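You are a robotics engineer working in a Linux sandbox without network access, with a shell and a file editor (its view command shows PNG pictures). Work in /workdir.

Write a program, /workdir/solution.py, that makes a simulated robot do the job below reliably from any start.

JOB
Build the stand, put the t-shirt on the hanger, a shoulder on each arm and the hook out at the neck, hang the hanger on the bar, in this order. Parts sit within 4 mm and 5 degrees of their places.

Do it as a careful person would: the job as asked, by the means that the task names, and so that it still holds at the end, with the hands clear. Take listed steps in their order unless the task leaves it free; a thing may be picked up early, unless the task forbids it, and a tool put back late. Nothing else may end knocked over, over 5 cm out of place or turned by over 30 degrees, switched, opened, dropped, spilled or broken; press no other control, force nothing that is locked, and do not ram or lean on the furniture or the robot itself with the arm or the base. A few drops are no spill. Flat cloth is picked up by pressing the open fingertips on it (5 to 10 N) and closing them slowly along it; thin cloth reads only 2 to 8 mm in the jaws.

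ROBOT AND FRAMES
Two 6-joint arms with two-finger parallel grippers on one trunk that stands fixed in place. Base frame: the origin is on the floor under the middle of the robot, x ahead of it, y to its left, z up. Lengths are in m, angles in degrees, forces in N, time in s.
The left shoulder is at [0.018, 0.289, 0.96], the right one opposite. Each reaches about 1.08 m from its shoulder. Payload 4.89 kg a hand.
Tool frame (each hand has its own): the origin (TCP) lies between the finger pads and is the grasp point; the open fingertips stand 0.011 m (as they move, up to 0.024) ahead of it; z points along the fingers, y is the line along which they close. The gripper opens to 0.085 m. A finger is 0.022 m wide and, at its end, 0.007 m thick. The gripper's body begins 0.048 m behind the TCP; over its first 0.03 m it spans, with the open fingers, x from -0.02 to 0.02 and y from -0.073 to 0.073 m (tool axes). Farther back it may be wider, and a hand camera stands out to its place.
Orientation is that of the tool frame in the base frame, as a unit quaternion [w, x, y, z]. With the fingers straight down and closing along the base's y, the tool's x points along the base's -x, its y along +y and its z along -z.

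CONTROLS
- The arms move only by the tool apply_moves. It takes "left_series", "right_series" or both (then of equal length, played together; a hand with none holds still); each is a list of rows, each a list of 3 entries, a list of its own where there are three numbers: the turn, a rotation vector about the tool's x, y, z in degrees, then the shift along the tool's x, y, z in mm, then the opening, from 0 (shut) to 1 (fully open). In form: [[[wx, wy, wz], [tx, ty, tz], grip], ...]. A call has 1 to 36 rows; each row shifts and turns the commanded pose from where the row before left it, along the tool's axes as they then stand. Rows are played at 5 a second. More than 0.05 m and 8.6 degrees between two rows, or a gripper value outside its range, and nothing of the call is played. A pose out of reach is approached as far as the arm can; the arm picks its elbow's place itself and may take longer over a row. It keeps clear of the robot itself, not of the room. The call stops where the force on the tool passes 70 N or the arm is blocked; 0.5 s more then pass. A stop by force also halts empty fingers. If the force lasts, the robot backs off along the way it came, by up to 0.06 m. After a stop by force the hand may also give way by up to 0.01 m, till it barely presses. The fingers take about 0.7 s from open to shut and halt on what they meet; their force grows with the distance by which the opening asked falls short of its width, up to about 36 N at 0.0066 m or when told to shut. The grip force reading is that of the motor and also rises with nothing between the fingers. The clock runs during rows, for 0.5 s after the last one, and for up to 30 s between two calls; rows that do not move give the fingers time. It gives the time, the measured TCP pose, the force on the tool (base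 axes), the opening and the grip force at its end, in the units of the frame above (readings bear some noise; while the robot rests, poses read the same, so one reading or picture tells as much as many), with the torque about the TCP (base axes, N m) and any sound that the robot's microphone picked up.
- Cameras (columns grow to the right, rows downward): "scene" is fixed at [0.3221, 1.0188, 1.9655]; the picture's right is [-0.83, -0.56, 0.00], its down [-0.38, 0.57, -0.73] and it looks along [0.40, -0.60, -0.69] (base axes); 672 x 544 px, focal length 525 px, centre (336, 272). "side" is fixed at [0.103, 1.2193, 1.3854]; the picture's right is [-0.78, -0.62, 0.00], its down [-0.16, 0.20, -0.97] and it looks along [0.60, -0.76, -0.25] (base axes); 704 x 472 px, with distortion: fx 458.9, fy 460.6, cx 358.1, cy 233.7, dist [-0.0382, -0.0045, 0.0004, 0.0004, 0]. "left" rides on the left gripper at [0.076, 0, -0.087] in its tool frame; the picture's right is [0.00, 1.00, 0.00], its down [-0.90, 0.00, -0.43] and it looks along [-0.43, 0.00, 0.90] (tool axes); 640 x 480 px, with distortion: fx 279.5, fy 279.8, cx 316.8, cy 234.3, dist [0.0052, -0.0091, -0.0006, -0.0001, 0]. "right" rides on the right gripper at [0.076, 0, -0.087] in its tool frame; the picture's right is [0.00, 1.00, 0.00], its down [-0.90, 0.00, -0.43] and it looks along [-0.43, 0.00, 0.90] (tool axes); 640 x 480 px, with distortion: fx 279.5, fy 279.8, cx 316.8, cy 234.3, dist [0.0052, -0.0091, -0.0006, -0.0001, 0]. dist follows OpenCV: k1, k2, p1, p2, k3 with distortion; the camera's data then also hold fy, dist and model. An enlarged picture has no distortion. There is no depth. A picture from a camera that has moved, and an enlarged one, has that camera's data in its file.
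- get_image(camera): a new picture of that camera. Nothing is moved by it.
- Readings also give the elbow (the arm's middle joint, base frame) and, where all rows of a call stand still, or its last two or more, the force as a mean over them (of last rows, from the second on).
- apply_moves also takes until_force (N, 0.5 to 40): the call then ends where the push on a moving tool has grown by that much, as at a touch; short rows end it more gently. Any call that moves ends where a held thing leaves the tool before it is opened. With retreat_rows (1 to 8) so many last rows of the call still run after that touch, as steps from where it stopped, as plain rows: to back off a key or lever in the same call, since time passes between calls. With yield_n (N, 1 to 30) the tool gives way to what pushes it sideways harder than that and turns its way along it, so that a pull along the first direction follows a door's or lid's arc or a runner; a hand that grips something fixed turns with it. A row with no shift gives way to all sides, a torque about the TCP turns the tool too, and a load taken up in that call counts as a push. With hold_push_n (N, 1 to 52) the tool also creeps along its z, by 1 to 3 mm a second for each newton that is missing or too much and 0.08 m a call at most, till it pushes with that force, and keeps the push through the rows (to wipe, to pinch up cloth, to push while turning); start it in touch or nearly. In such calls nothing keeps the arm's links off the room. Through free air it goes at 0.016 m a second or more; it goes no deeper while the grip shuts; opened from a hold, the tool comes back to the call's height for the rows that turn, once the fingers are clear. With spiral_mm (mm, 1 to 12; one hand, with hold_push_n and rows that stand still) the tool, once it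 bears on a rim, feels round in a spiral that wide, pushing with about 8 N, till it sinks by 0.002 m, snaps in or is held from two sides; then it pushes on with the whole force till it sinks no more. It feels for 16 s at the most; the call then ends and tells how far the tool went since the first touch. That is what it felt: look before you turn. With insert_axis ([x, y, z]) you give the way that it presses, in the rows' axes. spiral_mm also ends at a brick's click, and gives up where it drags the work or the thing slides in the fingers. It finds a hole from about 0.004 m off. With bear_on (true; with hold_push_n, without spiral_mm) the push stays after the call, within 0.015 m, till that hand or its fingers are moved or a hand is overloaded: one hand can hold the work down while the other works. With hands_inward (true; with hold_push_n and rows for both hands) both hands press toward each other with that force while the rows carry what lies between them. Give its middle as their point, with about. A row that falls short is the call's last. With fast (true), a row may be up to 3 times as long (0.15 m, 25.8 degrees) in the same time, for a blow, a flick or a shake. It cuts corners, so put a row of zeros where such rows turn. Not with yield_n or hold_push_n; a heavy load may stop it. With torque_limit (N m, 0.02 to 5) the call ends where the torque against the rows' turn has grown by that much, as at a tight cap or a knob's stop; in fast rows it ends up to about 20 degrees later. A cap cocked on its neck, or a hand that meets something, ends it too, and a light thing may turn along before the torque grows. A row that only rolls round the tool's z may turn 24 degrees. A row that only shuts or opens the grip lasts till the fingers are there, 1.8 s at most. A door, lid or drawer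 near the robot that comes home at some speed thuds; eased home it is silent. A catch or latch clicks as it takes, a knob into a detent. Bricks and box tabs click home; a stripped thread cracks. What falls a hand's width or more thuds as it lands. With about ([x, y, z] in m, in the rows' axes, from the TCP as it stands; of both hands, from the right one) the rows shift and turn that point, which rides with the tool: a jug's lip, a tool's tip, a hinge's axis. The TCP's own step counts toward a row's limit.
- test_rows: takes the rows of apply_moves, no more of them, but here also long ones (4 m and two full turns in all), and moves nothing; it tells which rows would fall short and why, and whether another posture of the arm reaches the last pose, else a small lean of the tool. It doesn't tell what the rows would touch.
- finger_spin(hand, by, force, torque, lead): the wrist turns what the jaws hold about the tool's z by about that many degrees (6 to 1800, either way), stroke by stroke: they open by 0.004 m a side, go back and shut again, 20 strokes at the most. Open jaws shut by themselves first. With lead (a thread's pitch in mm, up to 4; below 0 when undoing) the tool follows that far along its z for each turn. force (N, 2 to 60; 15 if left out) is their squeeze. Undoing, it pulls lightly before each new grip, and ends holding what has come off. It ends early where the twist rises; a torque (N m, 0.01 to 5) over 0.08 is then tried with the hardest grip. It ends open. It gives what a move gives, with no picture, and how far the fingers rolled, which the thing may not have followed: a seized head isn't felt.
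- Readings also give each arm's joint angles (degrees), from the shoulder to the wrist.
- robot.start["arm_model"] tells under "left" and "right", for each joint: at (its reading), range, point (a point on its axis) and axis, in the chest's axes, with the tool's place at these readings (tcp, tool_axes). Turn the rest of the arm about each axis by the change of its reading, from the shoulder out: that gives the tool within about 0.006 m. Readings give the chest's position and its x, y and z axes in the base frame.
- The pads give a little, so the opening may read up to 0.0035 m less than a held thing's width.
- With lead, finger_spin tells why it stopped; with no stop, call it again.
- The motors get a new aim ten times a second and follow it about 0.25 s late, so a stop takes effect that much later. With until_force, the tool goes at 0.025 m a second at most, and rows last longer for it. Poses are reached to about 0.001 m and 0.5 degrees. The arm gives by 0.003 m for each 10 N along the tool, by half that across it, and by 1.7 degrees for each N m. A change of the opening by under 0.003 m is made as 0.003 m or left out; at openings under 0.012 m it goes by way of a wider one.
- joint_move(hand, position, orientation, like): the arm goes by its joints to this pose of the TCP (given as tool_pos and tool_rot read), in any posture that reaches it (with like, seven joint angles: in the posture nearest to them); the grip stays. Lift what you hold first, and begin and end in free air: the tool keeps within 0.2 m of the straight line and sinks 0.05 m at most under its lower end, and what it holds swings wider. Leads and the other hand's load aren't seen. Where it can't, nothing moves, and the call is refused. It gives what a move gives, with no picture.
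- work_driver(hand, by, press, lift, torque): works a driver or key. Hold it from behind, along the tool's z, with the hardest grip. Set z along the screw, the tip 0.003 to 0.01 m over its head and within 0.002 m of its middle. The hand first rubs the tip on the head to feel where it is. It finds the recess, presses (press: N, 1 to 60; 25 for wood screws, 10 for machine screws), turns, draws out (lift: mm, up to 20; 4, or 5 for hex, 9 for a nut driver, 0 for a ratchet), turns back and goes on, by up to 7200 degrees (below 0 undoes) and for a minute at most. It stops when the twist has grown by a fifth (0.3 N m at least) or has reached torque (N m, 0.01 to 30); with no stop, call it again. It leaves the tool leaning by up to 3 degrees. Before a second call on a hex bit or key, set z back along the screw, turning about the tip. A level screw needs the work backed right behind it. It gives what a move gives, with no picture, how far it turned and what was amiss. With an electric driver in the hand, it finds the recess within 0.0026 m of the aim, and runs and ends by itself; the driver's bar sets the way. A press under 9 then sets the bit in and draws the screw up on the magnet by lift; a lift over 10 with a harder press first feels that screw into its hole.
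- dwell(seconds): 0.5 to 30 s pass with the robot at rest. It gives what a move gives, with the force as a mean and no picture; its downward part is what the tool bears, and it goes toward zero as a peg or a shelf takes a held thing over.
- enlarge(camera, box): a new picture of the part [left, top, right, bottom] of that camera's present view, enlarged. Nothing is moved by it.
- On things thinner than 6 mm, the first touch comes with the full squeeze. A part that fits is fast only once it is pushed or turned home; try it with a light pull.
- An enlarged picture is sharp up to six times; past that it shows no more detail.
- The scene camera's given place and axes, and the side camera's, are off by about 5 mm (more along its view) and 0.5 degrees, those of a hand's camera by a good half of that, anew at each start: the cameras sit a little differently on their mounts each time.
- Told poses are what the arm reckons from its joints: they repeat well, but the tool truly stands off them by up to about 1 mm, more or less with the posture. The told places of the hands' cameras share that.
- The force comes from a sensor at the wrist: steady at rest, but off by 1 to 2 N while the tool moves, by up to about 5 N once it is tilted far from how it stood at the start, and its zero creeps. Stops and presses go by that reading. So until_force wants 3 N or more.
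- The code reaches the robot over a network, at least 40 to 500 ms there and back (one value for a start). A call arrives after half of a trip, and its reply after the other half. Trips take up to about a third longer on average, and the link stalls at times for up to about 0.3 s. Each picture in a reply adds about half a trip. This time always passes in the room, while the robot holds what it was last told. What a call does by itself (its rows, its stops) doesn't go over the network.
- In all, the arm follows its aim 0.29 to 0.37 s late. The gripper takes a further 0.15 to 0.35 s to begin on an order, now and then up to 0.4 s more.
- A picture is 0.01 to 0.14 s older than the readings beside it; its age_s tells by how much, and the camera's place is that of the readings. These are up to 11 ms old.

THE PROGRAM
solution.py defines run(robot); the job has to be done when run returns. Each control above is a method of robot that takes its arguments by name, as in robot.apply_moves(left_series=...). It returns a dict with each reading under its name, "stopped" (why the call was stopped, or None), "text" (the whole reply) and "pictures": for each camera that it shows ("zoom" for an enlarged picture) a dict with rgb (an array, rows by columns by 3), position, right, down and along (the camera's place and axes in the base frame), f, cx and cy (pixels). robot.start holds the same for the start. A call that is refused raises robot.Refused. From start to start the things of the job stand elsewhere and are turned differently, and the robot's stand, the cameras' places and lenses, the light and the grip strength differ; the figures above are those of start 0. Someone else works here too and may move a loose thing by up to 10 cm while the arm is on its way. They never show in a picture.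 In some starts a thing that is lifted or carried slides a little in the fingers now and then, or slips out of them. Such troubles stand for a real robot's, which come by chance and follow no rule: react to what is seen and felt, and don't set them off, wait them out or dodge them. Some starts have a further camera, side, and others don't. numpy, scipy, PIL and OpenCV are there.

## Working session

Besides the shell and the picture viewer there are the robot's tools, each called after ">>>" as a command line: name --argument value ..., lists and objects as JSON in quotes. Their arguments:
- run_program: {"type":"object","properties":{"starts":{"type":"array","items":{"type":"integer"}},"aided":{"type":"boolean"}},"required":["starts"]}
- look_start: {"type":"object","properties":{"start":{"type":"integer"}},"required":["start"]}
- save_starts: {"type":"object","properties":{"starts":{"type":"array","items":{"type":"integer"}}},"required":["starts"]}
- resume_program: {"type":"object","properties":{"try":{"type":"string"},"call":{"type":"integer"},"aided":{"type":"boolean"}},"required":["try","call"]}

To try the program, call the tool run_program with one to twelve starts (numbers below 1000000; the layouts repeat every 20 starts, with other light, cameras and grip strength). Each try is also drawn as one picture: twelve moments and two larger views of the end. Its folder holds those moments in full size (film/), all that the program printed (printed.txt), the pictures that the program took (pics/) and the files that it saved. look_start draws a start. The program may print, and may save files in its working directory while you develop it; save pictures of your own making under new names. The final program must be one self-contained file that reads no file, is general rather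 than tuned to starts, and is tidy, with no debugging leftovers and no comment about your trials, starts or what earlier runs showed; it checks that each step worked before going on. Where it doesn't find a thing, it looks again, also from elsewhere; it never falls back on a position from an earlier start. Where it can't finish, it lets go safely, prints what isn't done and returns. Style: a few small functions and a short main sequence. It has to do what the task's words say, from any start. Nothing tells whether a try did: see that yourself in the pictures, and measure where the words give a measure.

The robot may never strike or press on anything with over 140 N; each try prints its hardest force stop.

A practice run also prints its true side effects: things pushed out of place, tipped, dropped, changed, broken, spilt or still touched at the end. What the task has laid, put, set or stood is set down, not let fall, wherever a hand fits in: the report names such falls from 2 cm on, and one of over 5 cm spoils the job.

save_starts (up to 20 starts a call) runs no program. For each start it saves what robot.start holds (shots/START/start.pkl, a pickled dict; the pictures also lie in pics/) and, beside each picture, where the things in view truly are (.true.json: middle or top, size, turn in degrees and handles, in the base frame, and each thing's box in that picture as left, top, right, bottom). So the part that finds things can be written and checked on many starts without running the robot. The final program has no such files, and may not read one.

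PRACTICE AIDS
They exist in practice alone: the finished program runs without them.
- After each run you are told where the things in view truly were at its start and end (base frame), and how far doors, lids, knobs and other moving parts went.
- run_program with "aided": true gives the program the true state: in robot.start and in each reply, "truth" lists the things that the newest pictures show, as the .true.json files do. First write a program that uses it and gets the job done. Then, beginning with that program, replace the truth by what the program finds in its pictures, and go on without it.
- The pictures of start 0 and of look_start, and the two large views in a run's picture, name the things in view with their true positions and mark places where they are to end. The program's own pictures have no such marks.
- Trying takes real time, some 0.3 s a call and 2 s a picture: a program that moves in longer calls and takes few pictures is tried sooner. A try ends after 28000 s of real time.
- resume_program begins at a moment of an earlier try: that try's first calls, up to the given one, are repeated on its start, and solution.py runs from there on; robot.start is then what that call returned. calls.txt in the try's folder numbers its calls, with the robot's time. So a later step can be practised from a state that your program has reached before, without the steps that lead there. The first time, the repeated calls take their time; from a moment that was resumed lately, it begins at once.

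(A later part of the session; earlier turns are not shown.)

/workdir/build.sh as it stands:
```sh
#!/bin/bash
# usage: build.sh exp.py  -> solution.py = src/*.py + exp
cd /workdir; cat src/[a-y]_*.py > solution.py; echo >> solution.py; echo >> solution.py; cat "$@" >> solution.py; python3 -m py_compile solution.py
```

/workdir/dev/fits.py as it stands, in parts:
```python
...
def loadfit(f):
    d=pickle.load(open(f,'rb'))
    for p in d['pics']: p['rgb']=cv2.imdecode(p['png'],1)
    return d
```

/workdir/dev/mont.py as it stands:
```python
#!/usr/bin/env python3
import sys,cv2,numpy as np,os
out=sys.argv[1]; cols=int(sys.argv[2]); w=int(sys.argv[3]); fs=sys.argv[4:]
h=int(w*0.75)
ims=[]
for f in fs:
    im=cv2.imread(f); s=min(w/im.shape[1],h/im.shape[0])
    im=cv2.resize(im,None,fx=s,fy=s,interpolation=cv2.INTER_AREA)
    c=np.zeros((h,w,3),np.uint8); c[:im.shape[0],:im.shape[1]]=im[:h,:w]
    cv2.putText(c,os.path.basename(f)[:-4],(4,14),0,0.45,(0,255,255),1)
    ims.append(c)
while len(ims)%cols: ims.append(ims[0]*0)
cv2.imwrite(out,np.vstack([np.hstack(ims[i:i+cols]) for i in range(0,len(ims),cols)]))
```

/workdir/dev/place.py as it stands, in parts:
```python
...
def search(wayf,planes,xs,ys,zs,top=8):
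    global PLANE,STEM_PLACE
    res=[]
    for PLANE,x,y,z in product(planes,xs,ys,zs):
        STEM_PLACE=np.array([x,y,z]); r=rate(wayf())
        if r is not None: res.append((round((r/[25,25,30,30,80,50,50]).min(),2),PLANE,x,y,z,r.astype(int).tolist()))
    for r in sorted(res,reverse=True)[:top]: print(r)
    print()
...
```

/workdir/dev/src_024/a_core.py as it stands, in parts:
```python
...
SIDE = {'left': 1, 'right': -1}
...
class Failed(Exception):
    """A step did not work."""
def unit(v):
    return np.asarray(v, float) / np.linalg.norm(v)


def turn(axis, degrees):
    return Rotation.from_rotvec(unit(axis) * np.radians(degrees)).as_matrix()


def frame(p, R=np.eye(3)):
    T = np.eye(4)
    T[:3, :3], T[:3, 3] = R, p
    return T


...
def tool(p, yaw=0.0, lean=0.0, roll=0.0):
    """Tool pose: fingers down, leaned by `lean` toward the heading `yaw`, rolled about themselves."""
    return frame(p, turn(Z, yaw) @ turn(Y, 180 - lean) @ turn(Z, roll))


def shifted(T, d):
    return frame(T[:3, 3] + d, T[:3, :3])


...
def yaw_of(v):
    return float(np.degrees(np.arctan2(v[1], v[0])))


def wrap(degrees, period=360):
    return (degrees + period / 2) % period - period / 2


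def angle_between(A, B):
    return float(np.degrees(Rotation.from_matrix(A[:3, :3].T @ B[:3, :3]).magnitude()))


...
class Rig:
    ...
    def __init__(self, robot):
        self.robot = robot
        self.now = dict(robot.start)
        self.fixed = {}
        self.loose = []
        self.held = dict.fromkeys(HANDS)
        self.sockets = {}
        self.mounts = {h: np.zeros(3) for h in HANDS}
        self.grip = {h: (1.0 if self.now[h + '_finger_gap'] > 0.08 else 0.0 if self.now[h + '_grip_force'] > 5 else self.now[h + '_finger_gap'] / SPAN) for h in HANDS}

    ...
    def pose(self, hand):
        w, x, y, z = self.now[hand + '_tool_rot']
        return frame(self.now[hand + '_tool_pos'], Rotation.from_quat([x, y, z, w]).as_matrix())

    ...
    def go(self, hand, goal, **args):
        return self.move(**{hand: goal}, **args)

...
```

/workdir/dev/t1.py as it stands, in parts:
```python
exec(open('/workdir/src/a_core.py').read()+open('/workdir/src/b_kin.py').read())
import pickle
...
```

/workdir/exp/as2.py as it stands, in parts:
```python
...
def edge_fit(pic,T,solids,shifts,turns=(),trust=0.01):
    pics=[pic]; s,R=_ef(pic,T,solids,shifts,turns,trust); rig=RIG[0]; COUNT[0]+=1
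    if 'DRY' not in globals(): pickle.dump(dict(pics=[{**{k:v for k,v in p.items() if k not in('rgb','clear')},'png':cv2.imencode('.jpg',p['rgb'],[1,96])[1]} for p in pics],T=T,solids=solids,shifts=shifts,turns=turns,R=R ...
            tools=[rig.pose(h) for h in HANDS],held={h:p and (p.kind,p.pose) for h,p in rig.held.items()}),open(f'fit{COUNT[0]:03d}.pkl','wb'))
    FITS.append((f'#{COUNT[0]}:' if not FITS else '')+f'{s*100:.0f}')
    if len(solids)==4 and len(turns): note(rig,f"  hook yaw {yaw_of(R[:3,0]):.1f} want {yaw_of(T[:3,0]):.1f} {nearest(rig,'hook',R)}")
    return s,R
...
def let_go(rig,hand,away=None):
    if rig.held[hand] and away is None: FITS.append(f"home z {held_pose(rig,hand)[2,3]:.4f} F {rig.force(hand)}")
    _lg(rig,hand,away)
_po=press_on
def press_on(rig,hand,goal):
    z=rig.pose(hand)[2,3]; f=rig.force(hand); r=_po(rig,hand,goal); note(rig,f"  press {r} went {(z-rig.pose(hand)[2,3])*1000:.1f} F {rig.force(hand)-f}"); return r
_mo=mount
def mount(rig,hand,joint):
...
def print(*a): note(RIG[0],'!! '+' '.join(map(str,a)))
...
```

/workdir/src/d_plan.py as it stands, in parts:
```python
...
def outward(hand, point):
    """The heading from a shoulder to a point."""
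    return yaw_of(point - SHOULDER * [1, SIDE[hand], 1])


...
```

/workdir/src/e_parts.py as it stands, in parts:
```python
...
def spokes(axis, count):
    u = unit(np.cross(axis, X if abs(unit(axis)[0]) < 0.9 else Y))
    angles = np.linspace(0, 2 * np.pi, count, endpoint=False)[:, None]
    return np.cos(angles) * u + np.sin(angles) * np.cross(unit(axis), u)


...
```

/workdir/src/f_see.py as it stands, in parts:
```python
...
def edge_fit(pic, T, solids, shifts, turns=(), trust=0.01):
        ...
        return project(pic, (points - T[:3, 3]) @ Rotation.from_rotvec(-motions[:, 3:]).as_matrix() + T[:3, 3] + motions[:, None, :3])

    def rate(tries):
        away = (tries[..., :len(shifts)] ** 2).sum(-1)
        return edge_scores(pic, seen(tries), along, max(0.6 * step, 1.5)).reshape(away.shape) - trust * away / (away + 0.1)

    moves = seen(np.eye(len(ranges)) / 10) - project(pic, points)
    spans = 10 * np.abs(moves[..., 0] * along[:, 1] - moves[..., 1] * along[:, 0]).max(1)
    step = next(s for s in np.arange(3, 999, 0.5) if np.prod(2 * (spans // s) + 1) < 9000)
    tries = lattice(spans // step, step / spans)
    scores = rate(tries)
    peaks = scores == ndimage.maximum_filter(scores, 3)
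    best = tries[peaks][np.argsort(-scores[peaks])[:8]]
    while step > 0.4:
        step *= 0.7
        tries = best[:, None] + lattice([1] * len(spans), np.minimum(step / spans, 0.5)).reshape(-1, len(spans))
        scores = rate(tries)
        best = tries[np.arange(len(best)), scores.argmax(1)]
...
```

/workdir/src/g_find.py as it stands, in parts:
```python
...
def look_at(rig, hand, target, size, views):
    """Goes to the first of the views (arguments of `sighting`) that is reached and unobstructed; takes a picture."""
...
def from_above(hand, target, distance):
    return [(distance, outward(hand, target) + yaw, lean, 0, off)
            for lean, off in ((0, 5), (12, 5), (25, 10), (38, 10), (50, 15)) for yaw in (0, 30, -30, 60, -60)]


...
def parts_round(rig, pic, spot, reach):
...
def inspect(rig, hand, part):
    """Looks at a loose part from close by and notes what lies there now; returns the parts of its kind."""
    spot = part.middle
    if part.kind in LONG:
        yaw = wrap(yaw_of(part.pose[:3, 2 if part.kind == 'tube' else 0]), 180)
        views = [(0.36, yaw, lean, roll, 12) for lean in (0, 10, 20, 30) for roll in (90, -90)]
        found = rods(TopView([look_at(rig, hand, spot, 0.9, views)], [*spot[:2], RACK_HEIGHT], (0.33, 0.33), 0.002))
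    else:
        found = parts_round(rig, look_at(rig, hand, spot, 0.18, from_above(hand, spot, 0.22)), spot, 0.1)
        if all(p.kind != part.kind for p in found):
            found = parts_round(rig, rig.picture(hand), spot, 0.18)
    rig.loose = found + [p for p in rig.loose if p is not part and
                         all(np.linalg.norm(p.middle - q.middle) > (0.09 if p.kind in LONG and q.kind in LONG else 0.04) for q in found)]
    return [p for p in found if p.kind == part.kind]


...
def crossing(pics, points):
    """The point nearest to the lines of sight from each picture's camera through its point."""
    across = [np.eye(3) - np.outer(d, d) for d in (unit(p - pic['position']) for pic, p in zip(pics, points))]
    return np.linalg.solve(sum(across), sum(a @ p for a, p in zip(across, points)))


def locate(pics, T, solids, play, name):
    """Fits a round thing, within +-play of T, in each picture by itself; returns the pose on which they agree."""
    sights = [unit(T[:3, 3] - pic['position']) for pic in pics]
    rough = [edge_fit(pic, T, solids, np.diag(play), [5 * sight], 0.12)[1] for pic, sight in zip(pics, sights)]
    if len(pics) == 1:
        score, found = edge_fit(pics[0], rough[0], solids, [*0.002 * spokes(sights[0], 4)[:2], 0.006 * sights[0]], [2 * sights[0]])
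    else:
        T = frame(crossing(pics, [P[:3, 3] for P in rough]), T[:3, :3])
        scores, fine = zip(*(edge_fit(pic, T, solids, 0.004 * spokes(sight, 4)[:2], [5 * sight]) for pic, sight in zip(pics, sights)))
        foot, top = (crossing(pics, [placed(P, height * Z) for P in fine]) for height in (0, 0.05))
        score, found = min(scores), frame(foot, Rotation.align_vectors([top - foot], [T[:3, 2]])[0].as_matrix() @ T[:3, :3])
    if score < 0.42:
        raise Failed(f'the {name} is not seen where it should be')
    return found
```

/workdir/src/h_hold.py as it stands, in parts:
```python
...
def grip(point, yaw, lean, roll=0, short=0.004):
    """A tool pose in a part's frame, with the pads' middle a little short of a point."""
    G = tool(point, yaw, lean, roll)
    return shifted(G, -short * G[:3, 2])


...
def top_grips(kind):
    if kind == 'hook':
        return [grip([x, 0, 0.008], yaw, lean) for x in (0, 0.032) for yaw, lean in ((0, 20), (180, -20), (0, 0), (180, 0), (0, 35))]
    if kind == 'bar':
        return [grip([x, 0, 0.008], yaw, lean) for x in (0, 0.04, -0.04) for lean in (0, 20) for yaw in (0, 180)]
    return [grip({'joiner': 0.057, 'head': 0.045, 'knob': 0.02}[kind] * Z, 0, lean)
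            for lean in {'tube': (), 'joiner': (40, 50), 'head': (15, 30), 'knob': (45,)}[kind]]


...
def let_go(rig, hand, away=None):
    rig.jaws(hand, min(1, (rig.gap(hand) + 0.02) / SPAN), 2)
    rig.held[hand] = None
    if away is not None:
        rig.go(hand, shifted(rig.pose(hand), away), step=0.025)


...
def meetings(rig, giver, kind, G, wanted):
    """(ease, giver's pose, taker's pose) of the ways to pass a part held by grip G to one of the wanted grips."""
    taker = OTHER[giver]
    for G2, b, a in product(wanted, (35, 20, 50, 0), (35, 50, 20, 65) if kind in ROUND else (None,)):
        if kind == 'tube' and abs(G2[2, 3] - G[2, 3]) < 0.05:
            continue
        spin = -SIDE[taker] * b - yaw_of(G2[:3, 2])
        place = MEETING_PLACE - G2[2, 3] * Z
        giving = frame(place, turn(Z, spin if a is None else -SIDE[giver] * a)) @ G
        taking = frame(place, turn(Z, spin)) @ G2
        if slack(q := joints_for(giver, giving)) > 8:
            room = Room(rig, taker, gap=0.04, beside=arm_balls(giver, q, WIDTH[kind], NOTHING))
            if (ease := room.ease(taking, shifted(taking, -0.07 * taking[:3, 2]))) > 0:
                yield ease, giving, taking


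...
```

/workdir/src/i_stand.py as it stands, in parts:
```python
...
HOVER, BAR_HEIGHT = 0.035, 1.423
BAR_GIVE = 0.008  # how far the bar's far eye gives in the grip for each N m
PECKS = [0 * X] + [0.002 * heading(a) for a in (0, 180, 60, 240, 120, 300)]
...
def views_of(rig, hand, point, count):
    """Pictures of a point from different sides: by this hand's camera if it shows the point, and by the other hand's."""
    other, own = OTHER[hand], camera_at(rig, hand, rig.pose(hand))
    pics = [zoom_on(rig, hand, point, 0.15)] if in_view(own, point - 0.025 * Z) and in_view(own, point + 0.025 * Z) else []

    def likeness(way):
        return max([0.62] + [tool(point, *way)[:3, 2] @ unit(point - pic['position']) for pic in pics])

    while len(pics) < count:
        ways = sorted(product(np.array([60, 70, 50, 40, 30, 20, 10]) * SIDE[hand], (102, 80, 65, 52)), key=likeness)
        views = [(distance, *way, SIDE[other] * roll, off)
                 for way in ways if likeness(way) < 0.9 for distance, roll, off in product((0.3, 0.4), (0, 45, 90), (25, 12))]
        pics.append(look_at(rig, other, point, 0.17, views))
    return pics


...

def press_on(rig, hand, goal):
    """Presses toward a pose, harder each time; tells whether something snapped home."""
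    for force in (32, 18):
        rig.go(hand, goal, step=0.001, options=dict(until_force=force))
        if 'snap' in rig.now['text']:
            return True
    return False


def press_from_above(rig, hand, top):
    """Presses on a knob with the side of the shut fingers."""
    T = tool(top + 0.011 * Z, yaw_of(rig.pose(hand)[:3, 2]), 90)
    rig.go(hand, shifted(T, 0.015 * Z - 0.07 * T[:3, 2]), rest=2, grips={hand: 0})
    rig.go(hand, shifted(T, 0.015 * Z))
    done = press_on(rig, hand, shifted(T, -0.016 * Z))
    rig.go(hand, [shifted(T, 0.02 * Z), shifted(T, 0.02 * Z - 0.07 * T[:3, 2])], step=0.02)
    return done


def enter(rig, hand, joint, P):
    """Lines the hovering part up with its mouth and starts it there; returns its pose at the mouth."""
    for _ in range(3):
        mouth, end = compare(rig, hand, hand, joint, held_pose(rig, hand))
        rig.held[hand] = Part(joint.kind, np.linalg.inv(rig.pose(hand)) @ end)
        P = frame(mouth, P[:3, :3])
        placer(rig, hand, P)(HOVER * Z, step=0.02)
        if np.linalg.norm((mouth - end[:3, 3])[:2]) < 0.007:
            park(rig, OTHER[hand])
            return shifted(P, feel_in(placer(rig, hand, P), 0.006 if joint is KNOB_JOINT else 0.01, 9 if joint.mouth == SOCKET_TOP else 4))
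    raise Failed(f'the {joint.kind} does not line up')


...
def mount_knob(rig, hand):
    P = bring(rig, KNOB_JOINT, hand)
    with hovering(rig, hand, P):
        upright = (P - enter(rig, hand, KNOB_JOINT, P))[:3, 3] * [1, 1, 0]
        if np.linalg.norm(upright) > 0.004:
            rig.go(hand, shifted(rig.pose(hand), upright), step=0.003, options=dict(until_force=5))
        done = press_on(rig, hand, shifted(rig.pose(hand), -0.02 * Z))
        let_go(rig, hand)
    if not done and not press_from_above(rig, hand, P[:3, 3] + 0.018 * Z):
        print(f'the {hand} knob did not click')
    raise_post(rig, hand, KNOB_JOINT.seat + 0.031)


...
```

```bash
cd /workdir/runs/025_start24/pics; python3 /workdir/dev/mont.py /tmp/m1.png 3 520 241_zoom.png 258_zoom.png 273_zoom.png 275_zoom.png 222_zoom.png 224_zoom.png
```

```text
(no output)
```

View /tmp/m1.png

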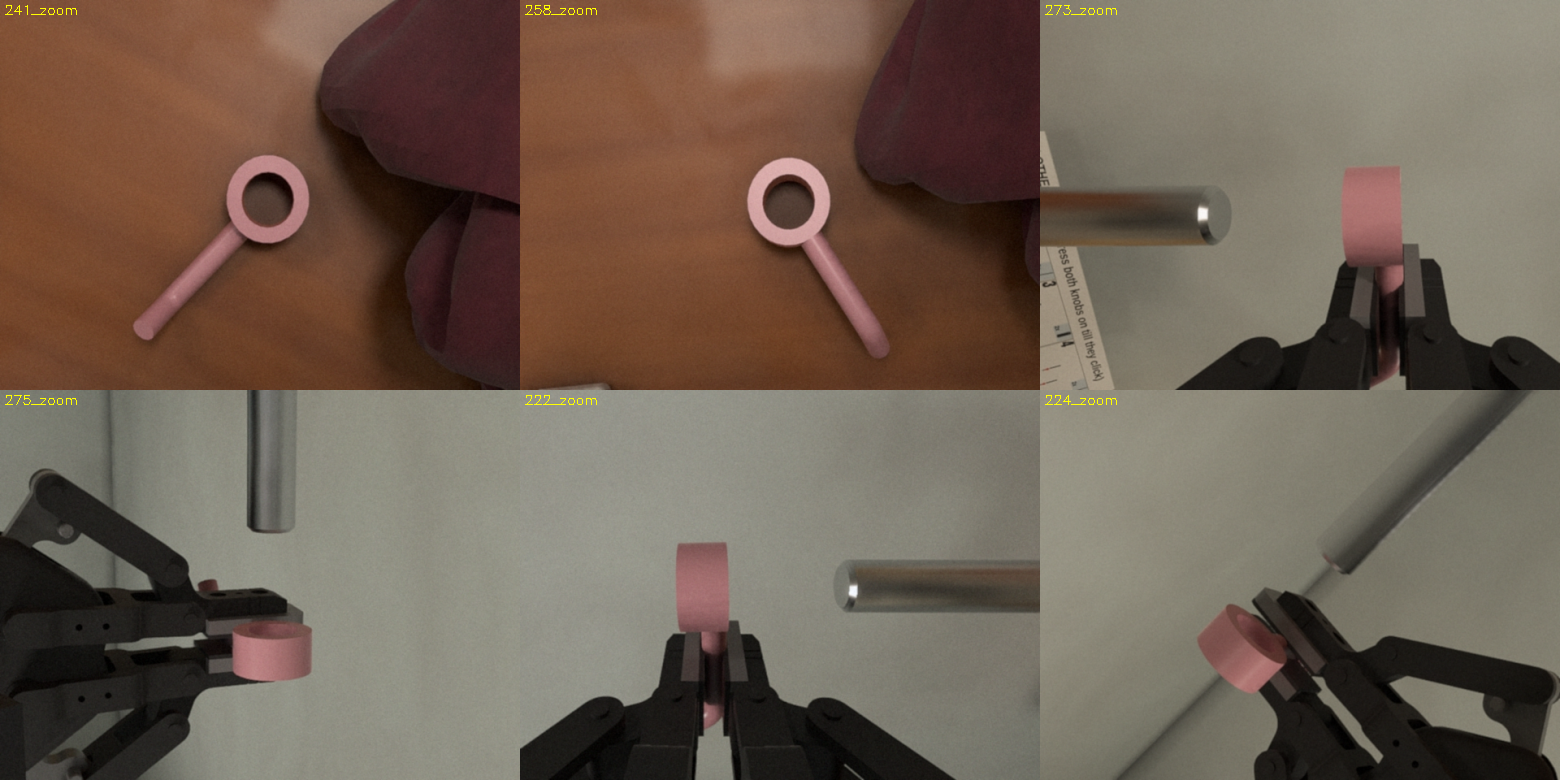

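```bash
cd /workdir; cp -r src dev/src_025; python3 - <<'E'
import re
def sub(f,a,b):
    s=open(f).read(); assert s.count(a)==1,(f,a,s.count(a)); open(f,'w').write(s.replace(a,b))
g='src/g_find.py'
s=open(g).read(); i=s.index('def locate(')
s=s[:i]+'''def locate(pics, T, solids, play, name):
    """Fits a round thing, within +-play of T, in one or two pictures; returns the pose on which they agree."""
    sights = [unit(T[:3, 3] - pic['position']) for pic in pics]
    first = edge_fit(pics[0], T, solids, np.diag(play), [5 * sights[0]], 0.12)[1]
    if len(pics) == 1:
        score, found = edge_fit(pics[0], first, solids, [*0.002 * spokes(sights[0], 4)[:2], 0.006 * sights[0]], [2 * sights[0]])
    else:
        ray = unit(first[:3, 3] - pics[0]['position'])
        T = frame(first[:3, 3] + ray * (ray @ (T - first)[:3, 3]), T[:3, :3])
        second = edge_fit(pics[1], T, solids, [max(play) * ray, 0.003 * unit(np.cross(*sights))], [5 * sights[1]], 0.12)[1]
        T = frame(crossing(pics, [first[:3, 3], second[:3, 3]]), T[:3, :3])
        scores, fine = zip(*(edge_fit(pic, T, solids, 0.004 * spokes(sight, 4)[:2], [5 * sight]) for pic, sight in zip(pics, sights)))
        sideways = np.array([unit(np.cross(sight, T[:3, 2])) for sight in sights])
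        lean = np.linalg.solve(sideways.T @ sideways + 0.6 * np.eye(3), sum(s * (s @ P[:3, 2]) for s, P in zip(sideways, fine)))
        score = min(scores)
        found = frame(crossing(pics, [P[:3, 3] for P in fine]), Rotation.from_rotvec(np.cross(T[:3, 2], lean)).as_matrix() @ T[:3, :3])
    if score < 0.42:
        raise Failed(f'the {name} is not seen where it should be')
    return found
'''
open(g,'w').write(s)
sub(g,'''    else:
        found = parts_round(rig, look_at(rig, hand, spot, 0.18, from_above(hand, spot, 0.22)), spot, 0.1)
''','''    else:
        across = sorted((wrap(yaw_of(part.pose[:3, 0]) + side - outward(hand, spot)) for side in (90, -90)), key=abs)
        views = [(0.22, outward(hand, spot) + yaw, 35, yaw, 5) for yaw in across if part.kind == 'hook']
        found = parts_round(rig, look_at(rig, hand, spot, 0.18, views + from_above(hand, spot, 0.22)), spot, 0.1)
''')
i_='src/i_stand.py'
sub(i_,'''product(np.array([60, 70, 50, 40, 30, 20, 10]) * SIDE[hand], (102, 80, 65, 52))''','''product(np.array([60, 70, 50, 40, 30, 20, 10]) * SIDE[hand] + rig.random.uniform(-5, 5), (65, 80, 102, 52))''')
sub('src/a_core.py','''        self.sockets = {}
''','''        self.sockets = {}
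        self.random = np.random.default_rng(0)
''')
s=open(i_).read(); a=s.index('def press_on('); b=s.index('def enter(')
s=s[:a]+'''def press_from_above(rig, hand, top):
    """Presses on a knob with the side of the shut fingers, harder each time; tells whether it snapped home."""
    T = tool(top + 0.011 * Z, yaw_of(rig.pose(hand)[:3, 2]), 90)
    rig.go(hand, shifted(T, 0.015 * Z - 0.07 * T[:3, 2]), rest=2, grips={hand: 0})
    rig.go(hand, shifted(T, 0.015 * Z))
    for force in (40, 55):
        down = shifted(T, -(0.005 + force * GIVE) * Z)
        rig.go(hand, [down] * 4 + [shifted(T, 0.015 * Z)], step=0.003)
        if done := 'snap' in rig.now['text']:
            break
    rig.go(hand, [shifted(T, 0.02 * Z), shifted(T, 0.02 * Z - 0.07 * T[:3, 2])], step=0.02)
    return done


'''+s[b:]
s=s.replace('''        done = press_on(rig, hand, shifted(rig.pose(hand), -0.02 * Z))
        let_go(rig, hand)
''','''        rig.go(hand, shifted(rig.pose(hand), -0.04 * Z), step=0.0012, options=dict(until_force=30))
        done = 'snap' in rig.now['text']
        let_go(rig, hand, 0.015 * Z)
''').replace('''BAR_GIVE =''','''GIVE = 0.0005  # how far a level hand gives for each N
BAR_GIVE =''')
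open(i_,'w').write(s)
h='src/h_hold.py'
sub(h,'''        return [grip([x, 0, 0.008], yaw, lean) for x in (0, 0.032) for yaw, lean in ((0, 20), (180, -20), (0, 0), (180, 0), (0, 35))]
''','''        return [frame(0.007 * Z, turn(X, over)) @ grip([x, 0, 0.001], yaw, lean)
                for over in (0, 180) for x in (0, 0.032) for yaw, lean in ((0, 20), (180, -20), (0, 0), (180, 0), (0, 35))]
''')
sub(h,'''        giving = frame(place, turn(Z, spin if a is None else -SIDE[giver] * a)) @ G
        taking = frame(place, turn(Z, spin)) @ G2
''','''        over = turn(G2[:3, 2], 180 if G[2, 2] > 0.6 else 0)
        giving = frame(place, turn(Z, spin if a is None else -SIDE[giver] * a) @ over) @ G
        taking = frame(place, turn(Z, spin) @ over) @ G2
''')
sub('src/f_see.py','''    step = next(s for s in np.arange(3, 999, 0.5) if np.prod(2 * (spans // s) + 1) < 9000)
''','''    spans = np.clip(spans, 0.1, 600)
    step = next(s for s in np.arange(3, 999, 0.5) if np.prod(2 * (spans // s) + 1) < 9000)
''')
s=open('exp/as2.py').read(); a=s.index('_po=press_on'); b=s.index('_mo=mount')
s=s[:a]+s[b:]; s=s.replace("if rig.held[hand] and away is None:","if rig.held[hand] and (away is None or rig.held[hand].kind=='knob'):")
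open('exp/as2.py','w').write(s)
E
cat dev/fake.py | head -70; cat exp/as0.py
```

```text
"""kinematic dry run of solution.py: python3 dev/fake.py START"""
import sys,pickle,json,glob,numpy as np,os,time
src=open('/workdir/solution.py').read(); G={}; exec(compile(src,'solution.py','exec'),G)
from scipy.spatial.transform import Rotation
os.makedirs('/tmp/fk',exist_ok=True); os.chdir('/tmp/fk')
if os.path.exists('log.txt'): os.remove('log.txt')
G['keep']=lambda *a: None
if os.path.exists('/workdir/dev/patch.py'): exec(open('/workdir/dev/patch.py').read(),G)
class Fake:
    class Refused(Exception): pass
    def __init__(s,n):
        s.n=n
        s.start=pickle.load(open(f'/workdir/shots/{n}/start.pkl','rb'))
        th={}
        for f in glob.glob(f'/workdir/shots/{n}/pics/*.true.json'):
            for x in json.load(open(f))['things']: th[(x['name'],tuple(x['centre']))]=x
        s.start['truth']=list(th.values()); s.now=dict(s.start); s.now['text']=''
        for t in s.start['truth']:
            if t['name']=='t-shirt': t['neck']=[0.627,0.178,1.085]
        s.T={h:G['Rig'](s).pose(h) for h in ('left','right')}; s.calls=0; s.width={'left':0.002,'right':0.002}
    def apply_moves(s,**a):
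        s.calls+=1
        for h in s.T:
            for w,t,g in a.get(h+'_series',[]):
                assert np.linalg.norm(w)<8.6*(3 if a.get('fast') else 1)+1e-6 and np.linalg.norm(t)<50*(3 if a.get('fast') else 1)+1e-6
                s.T[h]=s.T[h]@G['frame'](np.array(t)/1000,Rotation.from_rotvec(np.radians(w)).as_matrix())
                s.now[h+'_finger_gap']=max(s.width[h],g*0.085)
            if a.get(h+'_series') and a.get('insert_axis'): s.T[h]=s.T[h]@G['frame'](np.array(a['insert_axis'])*G.get('SINK',0.013))
            q=G['joints_for'](h,s.T[h])
            if G['slack'](q)<0: sys.stderr.write(f'{s.n} {h} t={s.now["clock"]} bad {q}\n')
            x,y,z,w=Rotation.from_matrix(s.T[h][:3,:3]).as_quat()
            s.now[h+'_tool_rot']=[w,x,y,z]; s.now[h+'_tool_pos']=list(s.T[h][:3,3])
            if q is not None: s.now[h+'_joint angles']=list(np.insert(q,2,0))
        s.now['clock']=round(s.now['clock']+0.7+0.2*max(len(a.get(h+'_series',[])) for h in s.T),1)
        return dict(s.now)
    def dwell(s,seconds): s.now['clock']+=seconds; return dict(s.now)
    def get_image(s,camera): return dict(s.now,pictures=s.start['pictures'])
    def enlarge(s,camera,box): return dict(s.now,pictures={'zoom':s.start['pictures'][camera]})
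np.set_printoptions(precision=3,suppress=True,linewidth=200)
for n in sys.argv[1:]:
    import io,contextlib,traceback
    buf=io.StringIO(); r=Fake(int(n)); t0=time.time()
    try:
        with contextlib.redirect_stdout(buf): G['run'](r)
        print(n,'ok',r.now['clock'],'calls',r.calls,'cpu',round(time.time()-t0),buf.getvalue()[-600:])
    except Exception as e:
        print(n,buf.getvalue()[-600:]); tb=traceback.extract_tb(e.__traceback__); print(" > ".join(f"{f.name}:{f.lineno}" for f in tb[1:]), repr(e)[:200])
def run(robot):
    build_stand(Rig(robot))
```

```bash
cd /workdir; cat dev/fits.py | head -20; cat dev/patch.py | head -50; cat > dev/relocate.py <<'E'
exec(open('/workdir/dev/fits.py').read())
import re
for run in sys.argv[1:]:
    for line in open(f'/workdir/runs/{run}/log.txt'):
        m=re.search(r'mouth \[(.*?)\].*#(\d+):(.*)',line)
        if not m or len(m.group(3).split())!=8: continue
        n=int(m.group(2)); out=[]
        if run.endswith('20') and n>90: break
        for k in (0,4):
            a,b=(loadfit(f'/workdir/runs/{run}/fit{n+k+j:03d}.pkl') for j in (0,1))
            try:
                F=locate([a['pics'][0],b['pics'][0]],a['T'],a['solids'],np.diag(a['shifts']),'x')
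                out.append(f"{np.round((F-a['T'])[:3,3]*1000,1)} {angle_between(F,a['T']):.1f}")
            except Failed: out.append('fail')
        print(n,re.search(r'mouth.*deg',line).group(0),'->',*out)
E
./build.sh exp/as0.py; time python3 dev/relocate.py 025_start20 025_start26
```

```text
exec(open('/workdir/dev/lib.py').read())
def loadfit(f):
    d=pickle.load(open(f,'rb'))
    for p in d['pics']: p['rgb']=cv2.imdecode(p['png'],1)
    return d
NAMES={'joiner':'tube joiner','hook':'side hook','head':'post head','knob':'end knob','tube':'steel tube','bar':'top bar','eye':'top bar','hanger':'hanger'}
def true_parts(th):
    out=[]
    for kind,name in list(NAMES.items())[:6]:
        for t in th:
            if t['name']!=name: continue
            c=np.array(t['centre']); y=t['yaw']
            if kind=='tube': T=frame(c,turn(Z,wrap(y+90,180)))@frame(-0.1675*X,turn(Y,90))
            elif kind=='bar': T=frame(c-0.008*Z,turn(Z,y))
            elif kind=='hook': T=frame([*(c-0.025*heading(y))[:2],TABLE],turn(Z,y))@RESTS[kind][0]
            elif kind=='knob': T=frame([*(c+0.016*heading(y))[:2],TABLE],turn(Z,y+180))@RESTS[kind][0]
            else: T=frame([*c[:2],TABLE])
            out.append(Part(kind,T))
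    return out
class _V:
    def __init__(s,*a): s.share={'cloth':np.zeros((9,9))}
    def figure(s,*a): return 0,0
    def peak(s,*a):
        b=[t for t in TH if t['name']=='rail base'][0]; return 1,frame([*b['centre'][:2],0.732],turn(Z,b['yaw']+180))
    def point(s,p): c=[t for t in TH if t['name']=='t-shirt'][0]['centre']; return np.array([[c[0]+a,c[1]+b,0.732] for a in (-.05,0,.05) for b in (-.06,0,.06)])
TopView=_V
_survey=survey; _inspect=inspect
def survey(rig,attempt=0):
    global TH,small_parts,rods
    TH=rig.robot.start['truth']; parts=rig.loose or true_parts(TH)
    small_parts=lambda v:[p for p in rig.loose or parts if p.kind not in LONG]; rods=lambda v:[p for p in rig.loose or parts if p.kind in LONG]
    _survey(rig,attempt)
def edge_fit(pics,T,*a,**k): return 1,T
class _F: cost=0
def _ls(f,x,**a): r=_F(); r.x=x; return r
class optimize: least_squares=staticmethod(_ls)
def clear_of(*a): return None
_co=close_on
def close_on(rig,hand,kind,T):
    rig.robot.width[hand]=0.0075 if kind=='hook' and abs(rig.pose(hand)[2,2])<0.5 else WIDTH[kind]
    _co(rig,hand,kind,T)
    G=np.linalg.inv(rig.held[hand].pose); print(f'{kind[:2]}{hand[0].upper()}{G[2,3]*1000:.0f}/{np.degrees(np.arccos(np.clip(-G[2,2],-1,1))):.0f}'+('r' if G[2,0]>0.5 else ''),end=' ')
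_sd=set_down
def set_down(rig,hand): print('RELAY',end=' '); _sd(rig,hand)
def press_on(*a): return True
DRY=1
def slide_home(rig,hand,place,way): place(way); let_go(rig,hand)
_tv=views_of
def views_of(rig,hand,point,count):
    r=_tv(rig,hand,point,count); print('v'+'/'.join(f"{yaw_of(point-p['position']):.0f}^{np.degrees(np.arcsin(unit(p['position']-point)[2])):.0f}" for p in r),end=' '); return r
def zoom_on(rig,camera,point,size): return camera in HANDS and camera_at(rig,camera,rig.pose(camera))


def note_hanger(rig,view): pass
if 'tell' in globals():
3 mouth [-1.8,-1.4,-0.6] end [-0.3,0.4,1.9] 1.1deg -> [-1.7 -1.4 -0.6] 0.2 [-0.3  0.4  1.9] 0.4
11 mouth [1.6,-1.7,0.8] end [0.1,-0.3,0.4] 1.1deg -> [ 1.6 -1.6  0.8] 0.1 [ 0.2 -0.4  0.4] 0.8
20 mouth [-0.1,-0.7,-1.6] end [0.6,0.9,-0.6] 0.4deg -> [-0.  -0.7 -1.6] 1.0 [ 0.6  0.9 -0.6] 0.3
30 mouth [-1.3,0.1,-0.4] end [-0.7,0.1,-0.0] 0.6deg -> [-1.3  0.1 -0.4] 0.2 [-0.7  0.1 -0. ] 0.4
38 mouth [0.4,-0.1,-0.7] end [1.1,0.5,-0.1] 0.3deg -> [ 0.3 -0.2 -0.6] 0.2 [ 1.1  0.5 -0. ] 0.3
46 mouth [-0.8,-0.2,0.6] end [0.2,-0.9,2.5] 0.1deg -> [-0.7 -0.2  0.5] 0.2 [ 0.2 -0.8  2.5] 0.2
54 mouth [-17.5,-7.8,9.2] end [1.1,0.2,0.2] 1.5deg -> [-17.3  -7.8   9.3] 1.4 [0.9 0.1 0.2] 1.0
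62 mouth [-4.5,-0.4,0.0] end [0.3,0.4,-0.1] 0.5deg -> [ 0.7  0.9 -0.9] 0.9 [ 0.1  0.4 -0. ] 0.4
70 mouth [-22.4,-9.6,10.1] end [0.6,0.1,-0.2] 1.1deg -> [ 1.   0.7 -1.5] 0.5 [ 0.5  0.  -0.2] 1.0
78 mouth [-19.8,-8.6,9.6] end [-0.7,-0.4,-0.7] 1.5deg -> [-20.1  -9.    9.6] 0.3 [-0.7 -0.3 -0.6] 0.5
86 mouth [-5.4,-0.6,0.1] end [-0.4,0.1,0.5] 1.6deg -> [ 0.7  0.6 -0.9] 0.5 [-0.4  0.2  0.5] 1.5
3 mouth [9.5,-2.0,-1.1] end [0.8,1.4,-0.9] 0.6deg -> [ 9.3 -2.  -1.1] 0.2 [ 0.9  1.4 -1. ] 0.2
11 mouth [8.7,-2.0,-0.7] end [0.4,0.6,-0.1] 0.9deg -> [ 8.8 -2.  -0.8] 0.0 [ 0.1  0.4 -0.1] 0.4
19 mouth [1.7,-1.1,-2.9] end [-1.4,1.6,-1.4] 1.6deg -> [ 1.6 -1.  -2.9] 0.3 [-1.4  1.7 -1.3] 0.6
27 mouth [-0.0,-0.3,-2.8] end [-0.2,0.3,0.4] 1.5deg -> [-0.2 -0.2 -2.7] 0.2 [-0.   0.1  0.4] 0.4
35 mouth [-0.3,0.1,-2.3] end [0.6,-1.8,-0.2] 0.7deg -> [-0.3  0.2 -2.3] 0.6 [ 0.3 -1.8 -0.2] 0.4
43 mouth [0.1,-0.4,-2.6] end [-0.3,0.1,0.6] 0.3deg -> [ 0.2 -0.4 -2.6] 0.3 [-0.3 -0.2  0.5] 0.6
51 mouth [0.3,0.0,-2.5] end [-0.0,0.0,0.5] 0.6deg -> [ 0.2  0.2 -2.4] 0.6 [-0.2  0.2  0.7] 0.3
real	0m9.651s
user	0m9.410s
sys	0m0.441s
```

```bash
cd /workdir; python3 - <<'E'
g='src/g_find.py'; s=open(g).read()
a='''        ray = unit(first[:3, 3] - pics[0]['position'])
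        T = frame(first[:3, 3] + ray * (ray @ (T - first)[:3, 3]), T[:3, :3])
        second = edge_fit(pics[1], T, solids, [max(play) * ray, 0.003 * unit(np.cross(*sights))], [5 * sights[1]], 0.12)[1]
'''
b='''        ray = first[:3, 3] - pics[0]['position']
        ray /= np.linalg.norm(ray / play)
        T = frame(first[:3, 3] + ray * (ray / play @ ((T - first)[:3, 3] / play)), T[:3, :3])
        second = edge_fit(pics[1], T, solids, [1.2 * ray, 0.003 * unit(np.cross(*sights))], [5 * sights[1]], 0.12)[1]
'''
assert a in s; open(g,'w').write(s.replace(a,b))
E
./build.sh exp/as0.py; python3 dev/relocate.py 025_start20 025_start24 | tail -17; sed -n 50,90p dev/patch.py
```

```text
54 mouth [-17.5,-7.8,9.2] end [1.1,0.2,0.2] 1.5deg -> [ 0.9  1.  -1.4] 0.4 [0.9 0.1 0.2] 1.0
62 mouth [-4.5,-0.4,0.0] end [0.3,0.4,-0.1] 0.5deg -> [ 0.8  0.9 -0.9] 1.0 [ 0.1  0.4 -0. ] 0.4
70 mouth [-22.4,-9.6,10.1] end [0.6,0.1,-0.2] 1.1deg -> [ 1.   0.7 -1.5] 0.6 [ 0.5  0.1 -0.2] 0.9
78 mouth [-19.8,-8.6,9.6] end [-0.7,-0.4,-0.7] 1.5deg -> [ 1.2  1.7 -1.4] 1.3 [-0.7 -0.3 -0.6] 0.5
86 mouth [-5.4,-0.6,0.1] end [-0.4,0.1,0.5] 1.6deg -> [ 0.7  0.7 -0.9] 0.6 [-0.4  0.1  0.5] 1.4
3 mouth [-1.3,-1.5,0.8] end [-1.3,-0.1,1.8] 0.6deg -> [-1.2 -1.6  0.8] 0.3 [-1.5 -0.3  2. ] 0.1
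11 mouth [3.1,1.2,0.5] end [-1.4,1.9,-1.1] 1.8deg -> [3.  1.2 0.5] 0.2 [-0.5  1.9  0.5] 0.3
20 mouth [0.2,1.0,-0.8] end [0.3,1.4,0.8] 0.9deg -> [ 0.4  1.  -0.9] 0.6 [0.3 1.4 0.8] 0.7
29 mouth [0.7,-2.5,-1.6] end [1.1,0.7,-0.3] 0.3deg -> [ 0.6 -1.9 -1.7] 0.5 [ 1.1  0.7 -0.3] 0.2
37 mouth [1.1,1.5,0.0] end [-1.1,2.9,1.8] 0.1deg -> [1.  1.5 0.1] 0.1 [-1.   2.9  1.7] 0.0
45 mouth [0.8,-0.3,-0.5] end [0.7,2.2,0.8] 0.3deg -> [ 0.8 -0.2 -0.5] 0.2 [0.7 2.3 0.8] 0.1
53 mouth [0.2,0.9,-1.4] end [-0.6,0.7,0.2] 1.3deg -> [ 0.2  1.  -1.4] 0.4 [-0.6  0.8  0.2] 0.5
62 mouth [0.1,-1.4,-1.5] end [2.2,-3.3,-2.1] 2.3deg -> [ 0.4 -1.5 -1.6] 0.1 [ 2.3 -3.6 -2.1] 0.9
71 mouth [0.3,2.7,-0.7] end [-0.2,0.5,0.8] 0.9deg -> [ 1.5  2.6 -0.5] 1.1 [-0.3  0.6  0.9] 0.6
79 mouth [1.0,-1.8,-1.0] end [-0.1,0.7,-0.1] 0.5deg -> [ 0.9 -1.8 -1. ] 0.3 [-0.   0.8 -0.1] 0.5
93 mouth [-0.1,-1.7,-0.0] end [-3.0,0.1,-1.5] 0.6deg -> [-0.2 -1.7 -0. ] 0.2 [-3.1 -0.  -1.5] 0.5
101 mouth [3.9,1.8,1.0] end [0.2,-0.7,-0.0] 2.2deg -> [3.7 1.6 1. ] 0.4 [ 0.3 -0.6 -0.1] 1.4
if 'tell' in globals():
    import builtins; print=builtins.print
    def tell(rig,m): pass
    def note(rig,m):
        if '!!' in m or 'travel' in m: print(m)
    def keep(*a): pass
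    _play=Rig.play
    def _pl(s,paths,*a,**k):
        if 'bar' in s.fixed:
          worst=(1,)
          for i in range(len(next(iter(paths.values())))):
            q={h:joints_for(h,paths[h][i]) if h in paths else s.joints(h) for h in HANDS}
            for h in paths:
                if slack(q[h])<0: print('SLACK',h,s.now['clock'],i,q[h]); return _play(s,paths,*a,**k)
                r=Room(s,h,load=NOTHING,beside=arm_balls(OTHER[h],q[OTHER[h]],s.gap(OTHER[h]),NOTHING),without=['shirt']+s.loose); c=r.clearances(q[h]).min(1)[1:]
                c[0]=min(c[0],distances(arm_balls(h,q[h],s.gap(h),load_of(s,h)),r.things).min())
                worst=min(worst,(round(c.min(),3),h,int(c.argmin()),i))
          if worst[0]<0.02: print('CLOSE',s.now['clock'],worst,end=' ')
        return _play(s,paths,*a,**k)
    Rig.play=_pl
    Rig.force=lambda s,h: np.array([0,0,(s.pose('right')[2,3]-s.pose('left')[2,3])*60])
```

```bash
cd /workdir; cat exp/sh12.py
```

```text
NOSE=np.array([-0.166,-0.080]); TIP1=(0.184,-0.080)
def ring_way(rho):
    way=[[(-0.06,-0.126,45),(-0.11,-0.122,28)],[(-0.155,-0.080-rho+0.002,5)]]
    for d in (-25,-50,-75,-100):
        m=heading(d+90)[:2]; p=NOSE-rho*m-0.005*heading(d)[:2]
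        way.append([(p[0],p[1],max(d,-90))])
    way.append([(-0.19,-0.035,-90),(-0.15,-0.012,-90)]); way.append([(-0.085,0.02,-75)])
    return way
def run(robot):
    rig=Rig(robot)
    n=layout(rig)
    #          kind az slide depth  a      b     rho
    kind,az,slide,deep,pa,pb,rho={
      0:('A',-90,0.035,0.010,0,-45,0.042), 11:('A',-90,0.035,0.010,-30,-20,0.047), 14:('A',-80,0.05,0.008,-15,-45,0.042), 15:('A',-90,0.02,0.012,-30,-45,0.047),
      16:('A',-80,0.04,0.006,-15,-10,0.040), 1:('A',-70,0.045,0.008,-30,-45,0.047), 3:('A',-100,0.035,0.008,0,-20,0.042),
      13:('T',-90,0.035,0.010,0.06,0.745,0.042), 18:('T',-80,0.02,0.010,0.075,0.75,0.047), 10:('T',-90,0.045,0.008,0.075,0.755,0.042),
      5:('T',-80,0.03,0.010,0.05,0.743,0.047), 12:('T',-70,0.035,0.008,0.09,0.76,0.042)}[n]
    log=open('log.txt','w')
    def note(m):
        s=shirt(rig); log.write(f"t={rig.now['clock']} {m} gaps {rig.gap('left')} {rig.gap('right')} F {rig.force('left')} {rig.force('right')} T {rig.now['left_torque']} neck {s['neck']} {[(t['yaw'],t['tilt']) for t in truth(rig,'hanger')]}\n"); log.flush()
    base=truth(rig,'rail base')[0]['centre']; edge=EDGE[n]; y0=base[1]+0.01
    H0=hanger_frame(truth(rig,'hanger')[0]); p=np.array(shirt(rig)['corners'][0])
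    if kind=='T': clear_table(rig,edge,y0)
    C=np.array([0.63,0.24,1.40]); F=heading(45); L=heading(135); roll=-150-(az+90)+180
    N=np.array([0.62,0.18,1.10]); T=tool([p[0],p[1],0.85],135)
    mv(rig,left=[tool([0.6,0.4,1.05],67),T],right=[tool([0.55,-0.1,1.15],30,45),tool(N-0.15*F,45,90)],grips={'left':0.6,'right':1})
    mv(rig,left=shifted(T,-0.106*Z)); rig.jaws('left',0,1)
    mv(rig,left=[shifted(T,0.15*Z),tool(C+[0,0.12,0],45,8),tool(C,-20,15,roll)],rest=6)
    rig.picture('right')
    d=wrap(az-yaw_of(np.array(shirt(rig)['neck'])-C-[0.002,0.008,0])); roll-=d
    mv(rig,left=tool(C,-20,15,roll),swing=4,rest=5)
    save('a',rig.picture('right')); note(f'a roll {roll}')
    N=np.array(shirt(rig)['neck']); along=unit(-0.45*L-0.89*Z); out=np.cross(along,F); out*=np.sign(out@-L)
    G=N+deep*F
    mv(rig,right=[tool(G-0.09*F,45,90,-25),tool(G-0.05*F,45,90,-25)],grips={'right':0.27}); save('b',rig.picture('right'))
    G2=G+slide*along+0.012*out-0.1*slide*F
    mv(rig,right=[tool(G,45,90,-25),tool(G+0.012*out,45,90,-25),tool(G2,45,90,-25)],step=0.015); save('c',rig.picture('right'))
    rig.jaws('right',0,1); save('d',rig.picture('right')); note('grasp')
    if rig.gap('right')<0.0007: return
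    span=np.linalg.norm(C-G2)-0.012
    GH=stem_grasp(H0); TH=H0@GH
    def fetch():
        mv(rig,left=[shifted(TH,[-0.12,0,0.2]),shifted(TH,0.05*Z)],grips={'left':0.35})
        mv(rig,left=TH,step=0.025); rig.jaws('left',0,1)
    def snap(name,M,size=0.6):
        save(name,rig.picture('right')); save(name+'l',rig.picture('left')); save(name+'s',zoom_on(rig,'scene',M,size))
        if 'side' in robot.start['pictures'] and kind=='A': save(name+'t',zoom_on(rig,'side',M,size))
        note(name)
    def both(TL,TR,**a):
        s=rig.move(left=TL,right=TR,**a)
        log.write(f"   {s} off L {rig.pose('left')[:3,3]-TL[-1][:3,3]} R {rig.pose('right')[:3,3]-TR[-1][:3,3]}\n")
        return s
    if kind=='A':
        P=np.array([0.47,-0.04,1.26]); TR=tool(P,45,pa,90)
        mv(rig,left=[tool([0.68,0.26,1.33],-20,15,roll),tool(P+0.26*F+0.03*L-0.1*Z,-20,15,0)],right=[tool([0.54,0.05,1.17],45,50,30),tool(P,45,15,90)])
        rig.jaws('left',0.6,1)
        mv(rig,left=tool([0.72,0.35,1.2],-10,10),right=TR)
        fetch()
        FLIP=np.diag([-1.0,1,-1,1])
        def hanger(point,uv,al):
            u=F*np.cos(np.radians(al))+Z*np.sin(np.radians(al)); v=-F*np.sin(np.radians(al))+Z*np.cos(np.radians(al))
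            return frame(np.array(point)-uv[0]*u-uv[1]*v,np.column_stack([u,v,np.cross(u,v)]))@FLIP@GH
        zt=TR[:3,2]; m=np.cross(zt,L); m*=np.sign(m@F)
        al=-155+pa*0.5; dd=-90+pa-al
        def nose(y,z): return hanger(P+y*m+z*zt,(0.166,-0.080),al)
        mv(rig,left=[shifted(TH,0.05*Z),tool([0.78,0.4,1.05],-20,45,-60),nose(0.12,0.04)])
        M=P+0.08*F-0.1*Z
        mv(rig,left=nose(0.036,0.016),step=0.03); snap('e',M)
        mv(rig,left=[nose(0.031,0.032),nose(0.02,0.045),nose(0,0.051)],step=0.01); snap('f',M)
        vb=-0.0975-0.006-0.024*np.sin(np.radians(dd))-0.009*np.cos(np.radians(dd))
        mv(rig,left=[hanger(P,(0.12,vb),al),hanger(P,(0.07,vb),al)],step=0.02); snap('g',M)
        mv(rig,left=hanger(P,(-0.01,vb),al),step=0.02); snap('h',M)
        way=ring_way(rho); als=[-100,-75,pb-10,pb-5,pb,pb*0.6,pb*0.3,0]; was=al
        for k,(st,a1) in enumerate(zip(way,als)):
            TL,TRs=[],[]
            for i,(u,v,d) in enumerate(st):
                a=was+(a1-was)*(i+1)/len(st); TL.append(hanger(P,(u,v),a)); TRs.append(tool(P,45,90+a+d,90))
            was=a1
            s=both(TL,TRs,step=0.015,swing=7,rest=1); snap(f'i{k}',M)
            if s or rig.gap('right')<0.0007: return
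            if k==2 and np.linalg.norm(rig.force('right'))<8: return
        rig.jaws('right',0.4,1)
        mv(rig,right=[shifted(rig.pose('right'),0.06*Z),tool([0.45,-0.28,1.3],45,40),tool([0.78,-0.25,1.15],95,60)],left=[shifted(rig.pose('left'),[0.01,0.02,0.0]),tool([0.58,0.15,1.35],-35,90),tool([0.58,0.2,1.35],-20,90)],rest=3)
        snap('z',np.array([0.58,0.2,1.15]),0.9)
        return
    de=-25; S,A=heading(de),heading(de+90); h,zh=pa,pb
    sk=0.10; wide=np.sqrt(span**2-sk**2)-0.01
    Q=np.array([edge+0.06,0.02,0.72]); top=min(base[0]-0.11-Q[0],0.2)
    def lay(s,z,f):
        R=Q+s*S+(z+0.024)*Z
        return tool(Q+(s+sk*f)*S+wide*A+(0.024+max(z-sk*(1-f),0.03))*Z,-50,30,30-60*f),tool(R,de+90,20)
    W=[lay(top-0.03,0.52,0),lay(top+0.01,0.36,0),lay(top,top+0.06,0),lay(top/2,top/2+h+0.02,0.4),lay(0,h,1)]
    mv(rig,left=[tool([0.68,0.3,1.33],-30,20,roll),W[0][0]],right=[tool([0.64,0.05,1.17],60,55,-10),W[0][1]],rest=3)
    save('es',zoom_on(rig,'scene',Q+[0.1,0.1,0.3],0.9))
    mv(rig,left=[q[0] for q in W[1:]],right=[q[1] for q in W[1:]],step=0.03)
    rig.jaws('left',0.6,1)
    mv(rig,left=[shifted(W[-1][0],[-0.01,0.04,0.06]),tool([0.7,0.42,1.0],0)])
    fetch()
    def flat(s,l,a,z=zh): return flat_hanger(Q+s*S+l*A+(z-0.72)*Z,TIP1,de+a)
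    M=Q+0.04*S+0.06*A+0.03*Z
    start=flat(-0.06,0.03,30)@GH
    mv(rig,left=[shifted(TH,0.05*Z),tool([0.7,0.4,0.95],50),shifted(start,[-0.02,0.08,0.08]),start]); snap('e',M)
    mv(rig,left=[flat(0.03,0.045,30)@GH,flat(0.085,0.09,45)@GH],step=0.02); snap('f',M)
    H3,H4=flat(0.105,0.17,62),flat(0.12,0.26,75); up=0.72+h+0.024-zh
    mv(rig,left=H3@GH,right=tool(at(H3,0.03,-0.115,up*0.85),de+90,25),step=0.02); snap('g',M)
    mv(rig,left=H4@GH,right=tool(at(H4,-0.06,-0.125,0.04),de+90,30),step=0.02); snap('h',M)
    H=flat(0.14,0.26,75,0.81)
    for k,st in enumerate(ring_way(rho)):
        TRs=[tool(at(H,u,v,-0.004+0.02*(d==45)+0.025*(k>5)),min(75,de+75+d),55 if k<7 else 35) for u,v,d in st]
        s=both([H@GH]*len(st),TRs,step=0.015,swing=7,rest=1); snap(f'i{k}',M)
        if s or rig.gap('right')<0.0007: return
        if k==2 and np.linalg.norm(rig.force('right'))<8: return
    rig.jaws('right',0.4,1); T=rig.pose('left')
    mv(rig,right=[shifted(rig.pose('right'),[-0.02,-0.03,0.08]),tool([edge+0.02,y0-0.25,1.0],50,25)]); snap('y',M)
    mv(rig,left=[shifted(T,0.15*Z),tool([0.6,0.22,1.15],90,30),tool([0.6,0.22,1.3],30,70),tool([0.6,0.2,1.35],-20,90)],right=[tool([0.5,-0.25,1.0],50,45)]*2+[tool([0.6,-0.25,1.15],70,60),tool([0.78,-0.25,1.15],95,60)],rest=3)
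    snap('z',np.array([0.58,0.2,1.15]),0.9)
```

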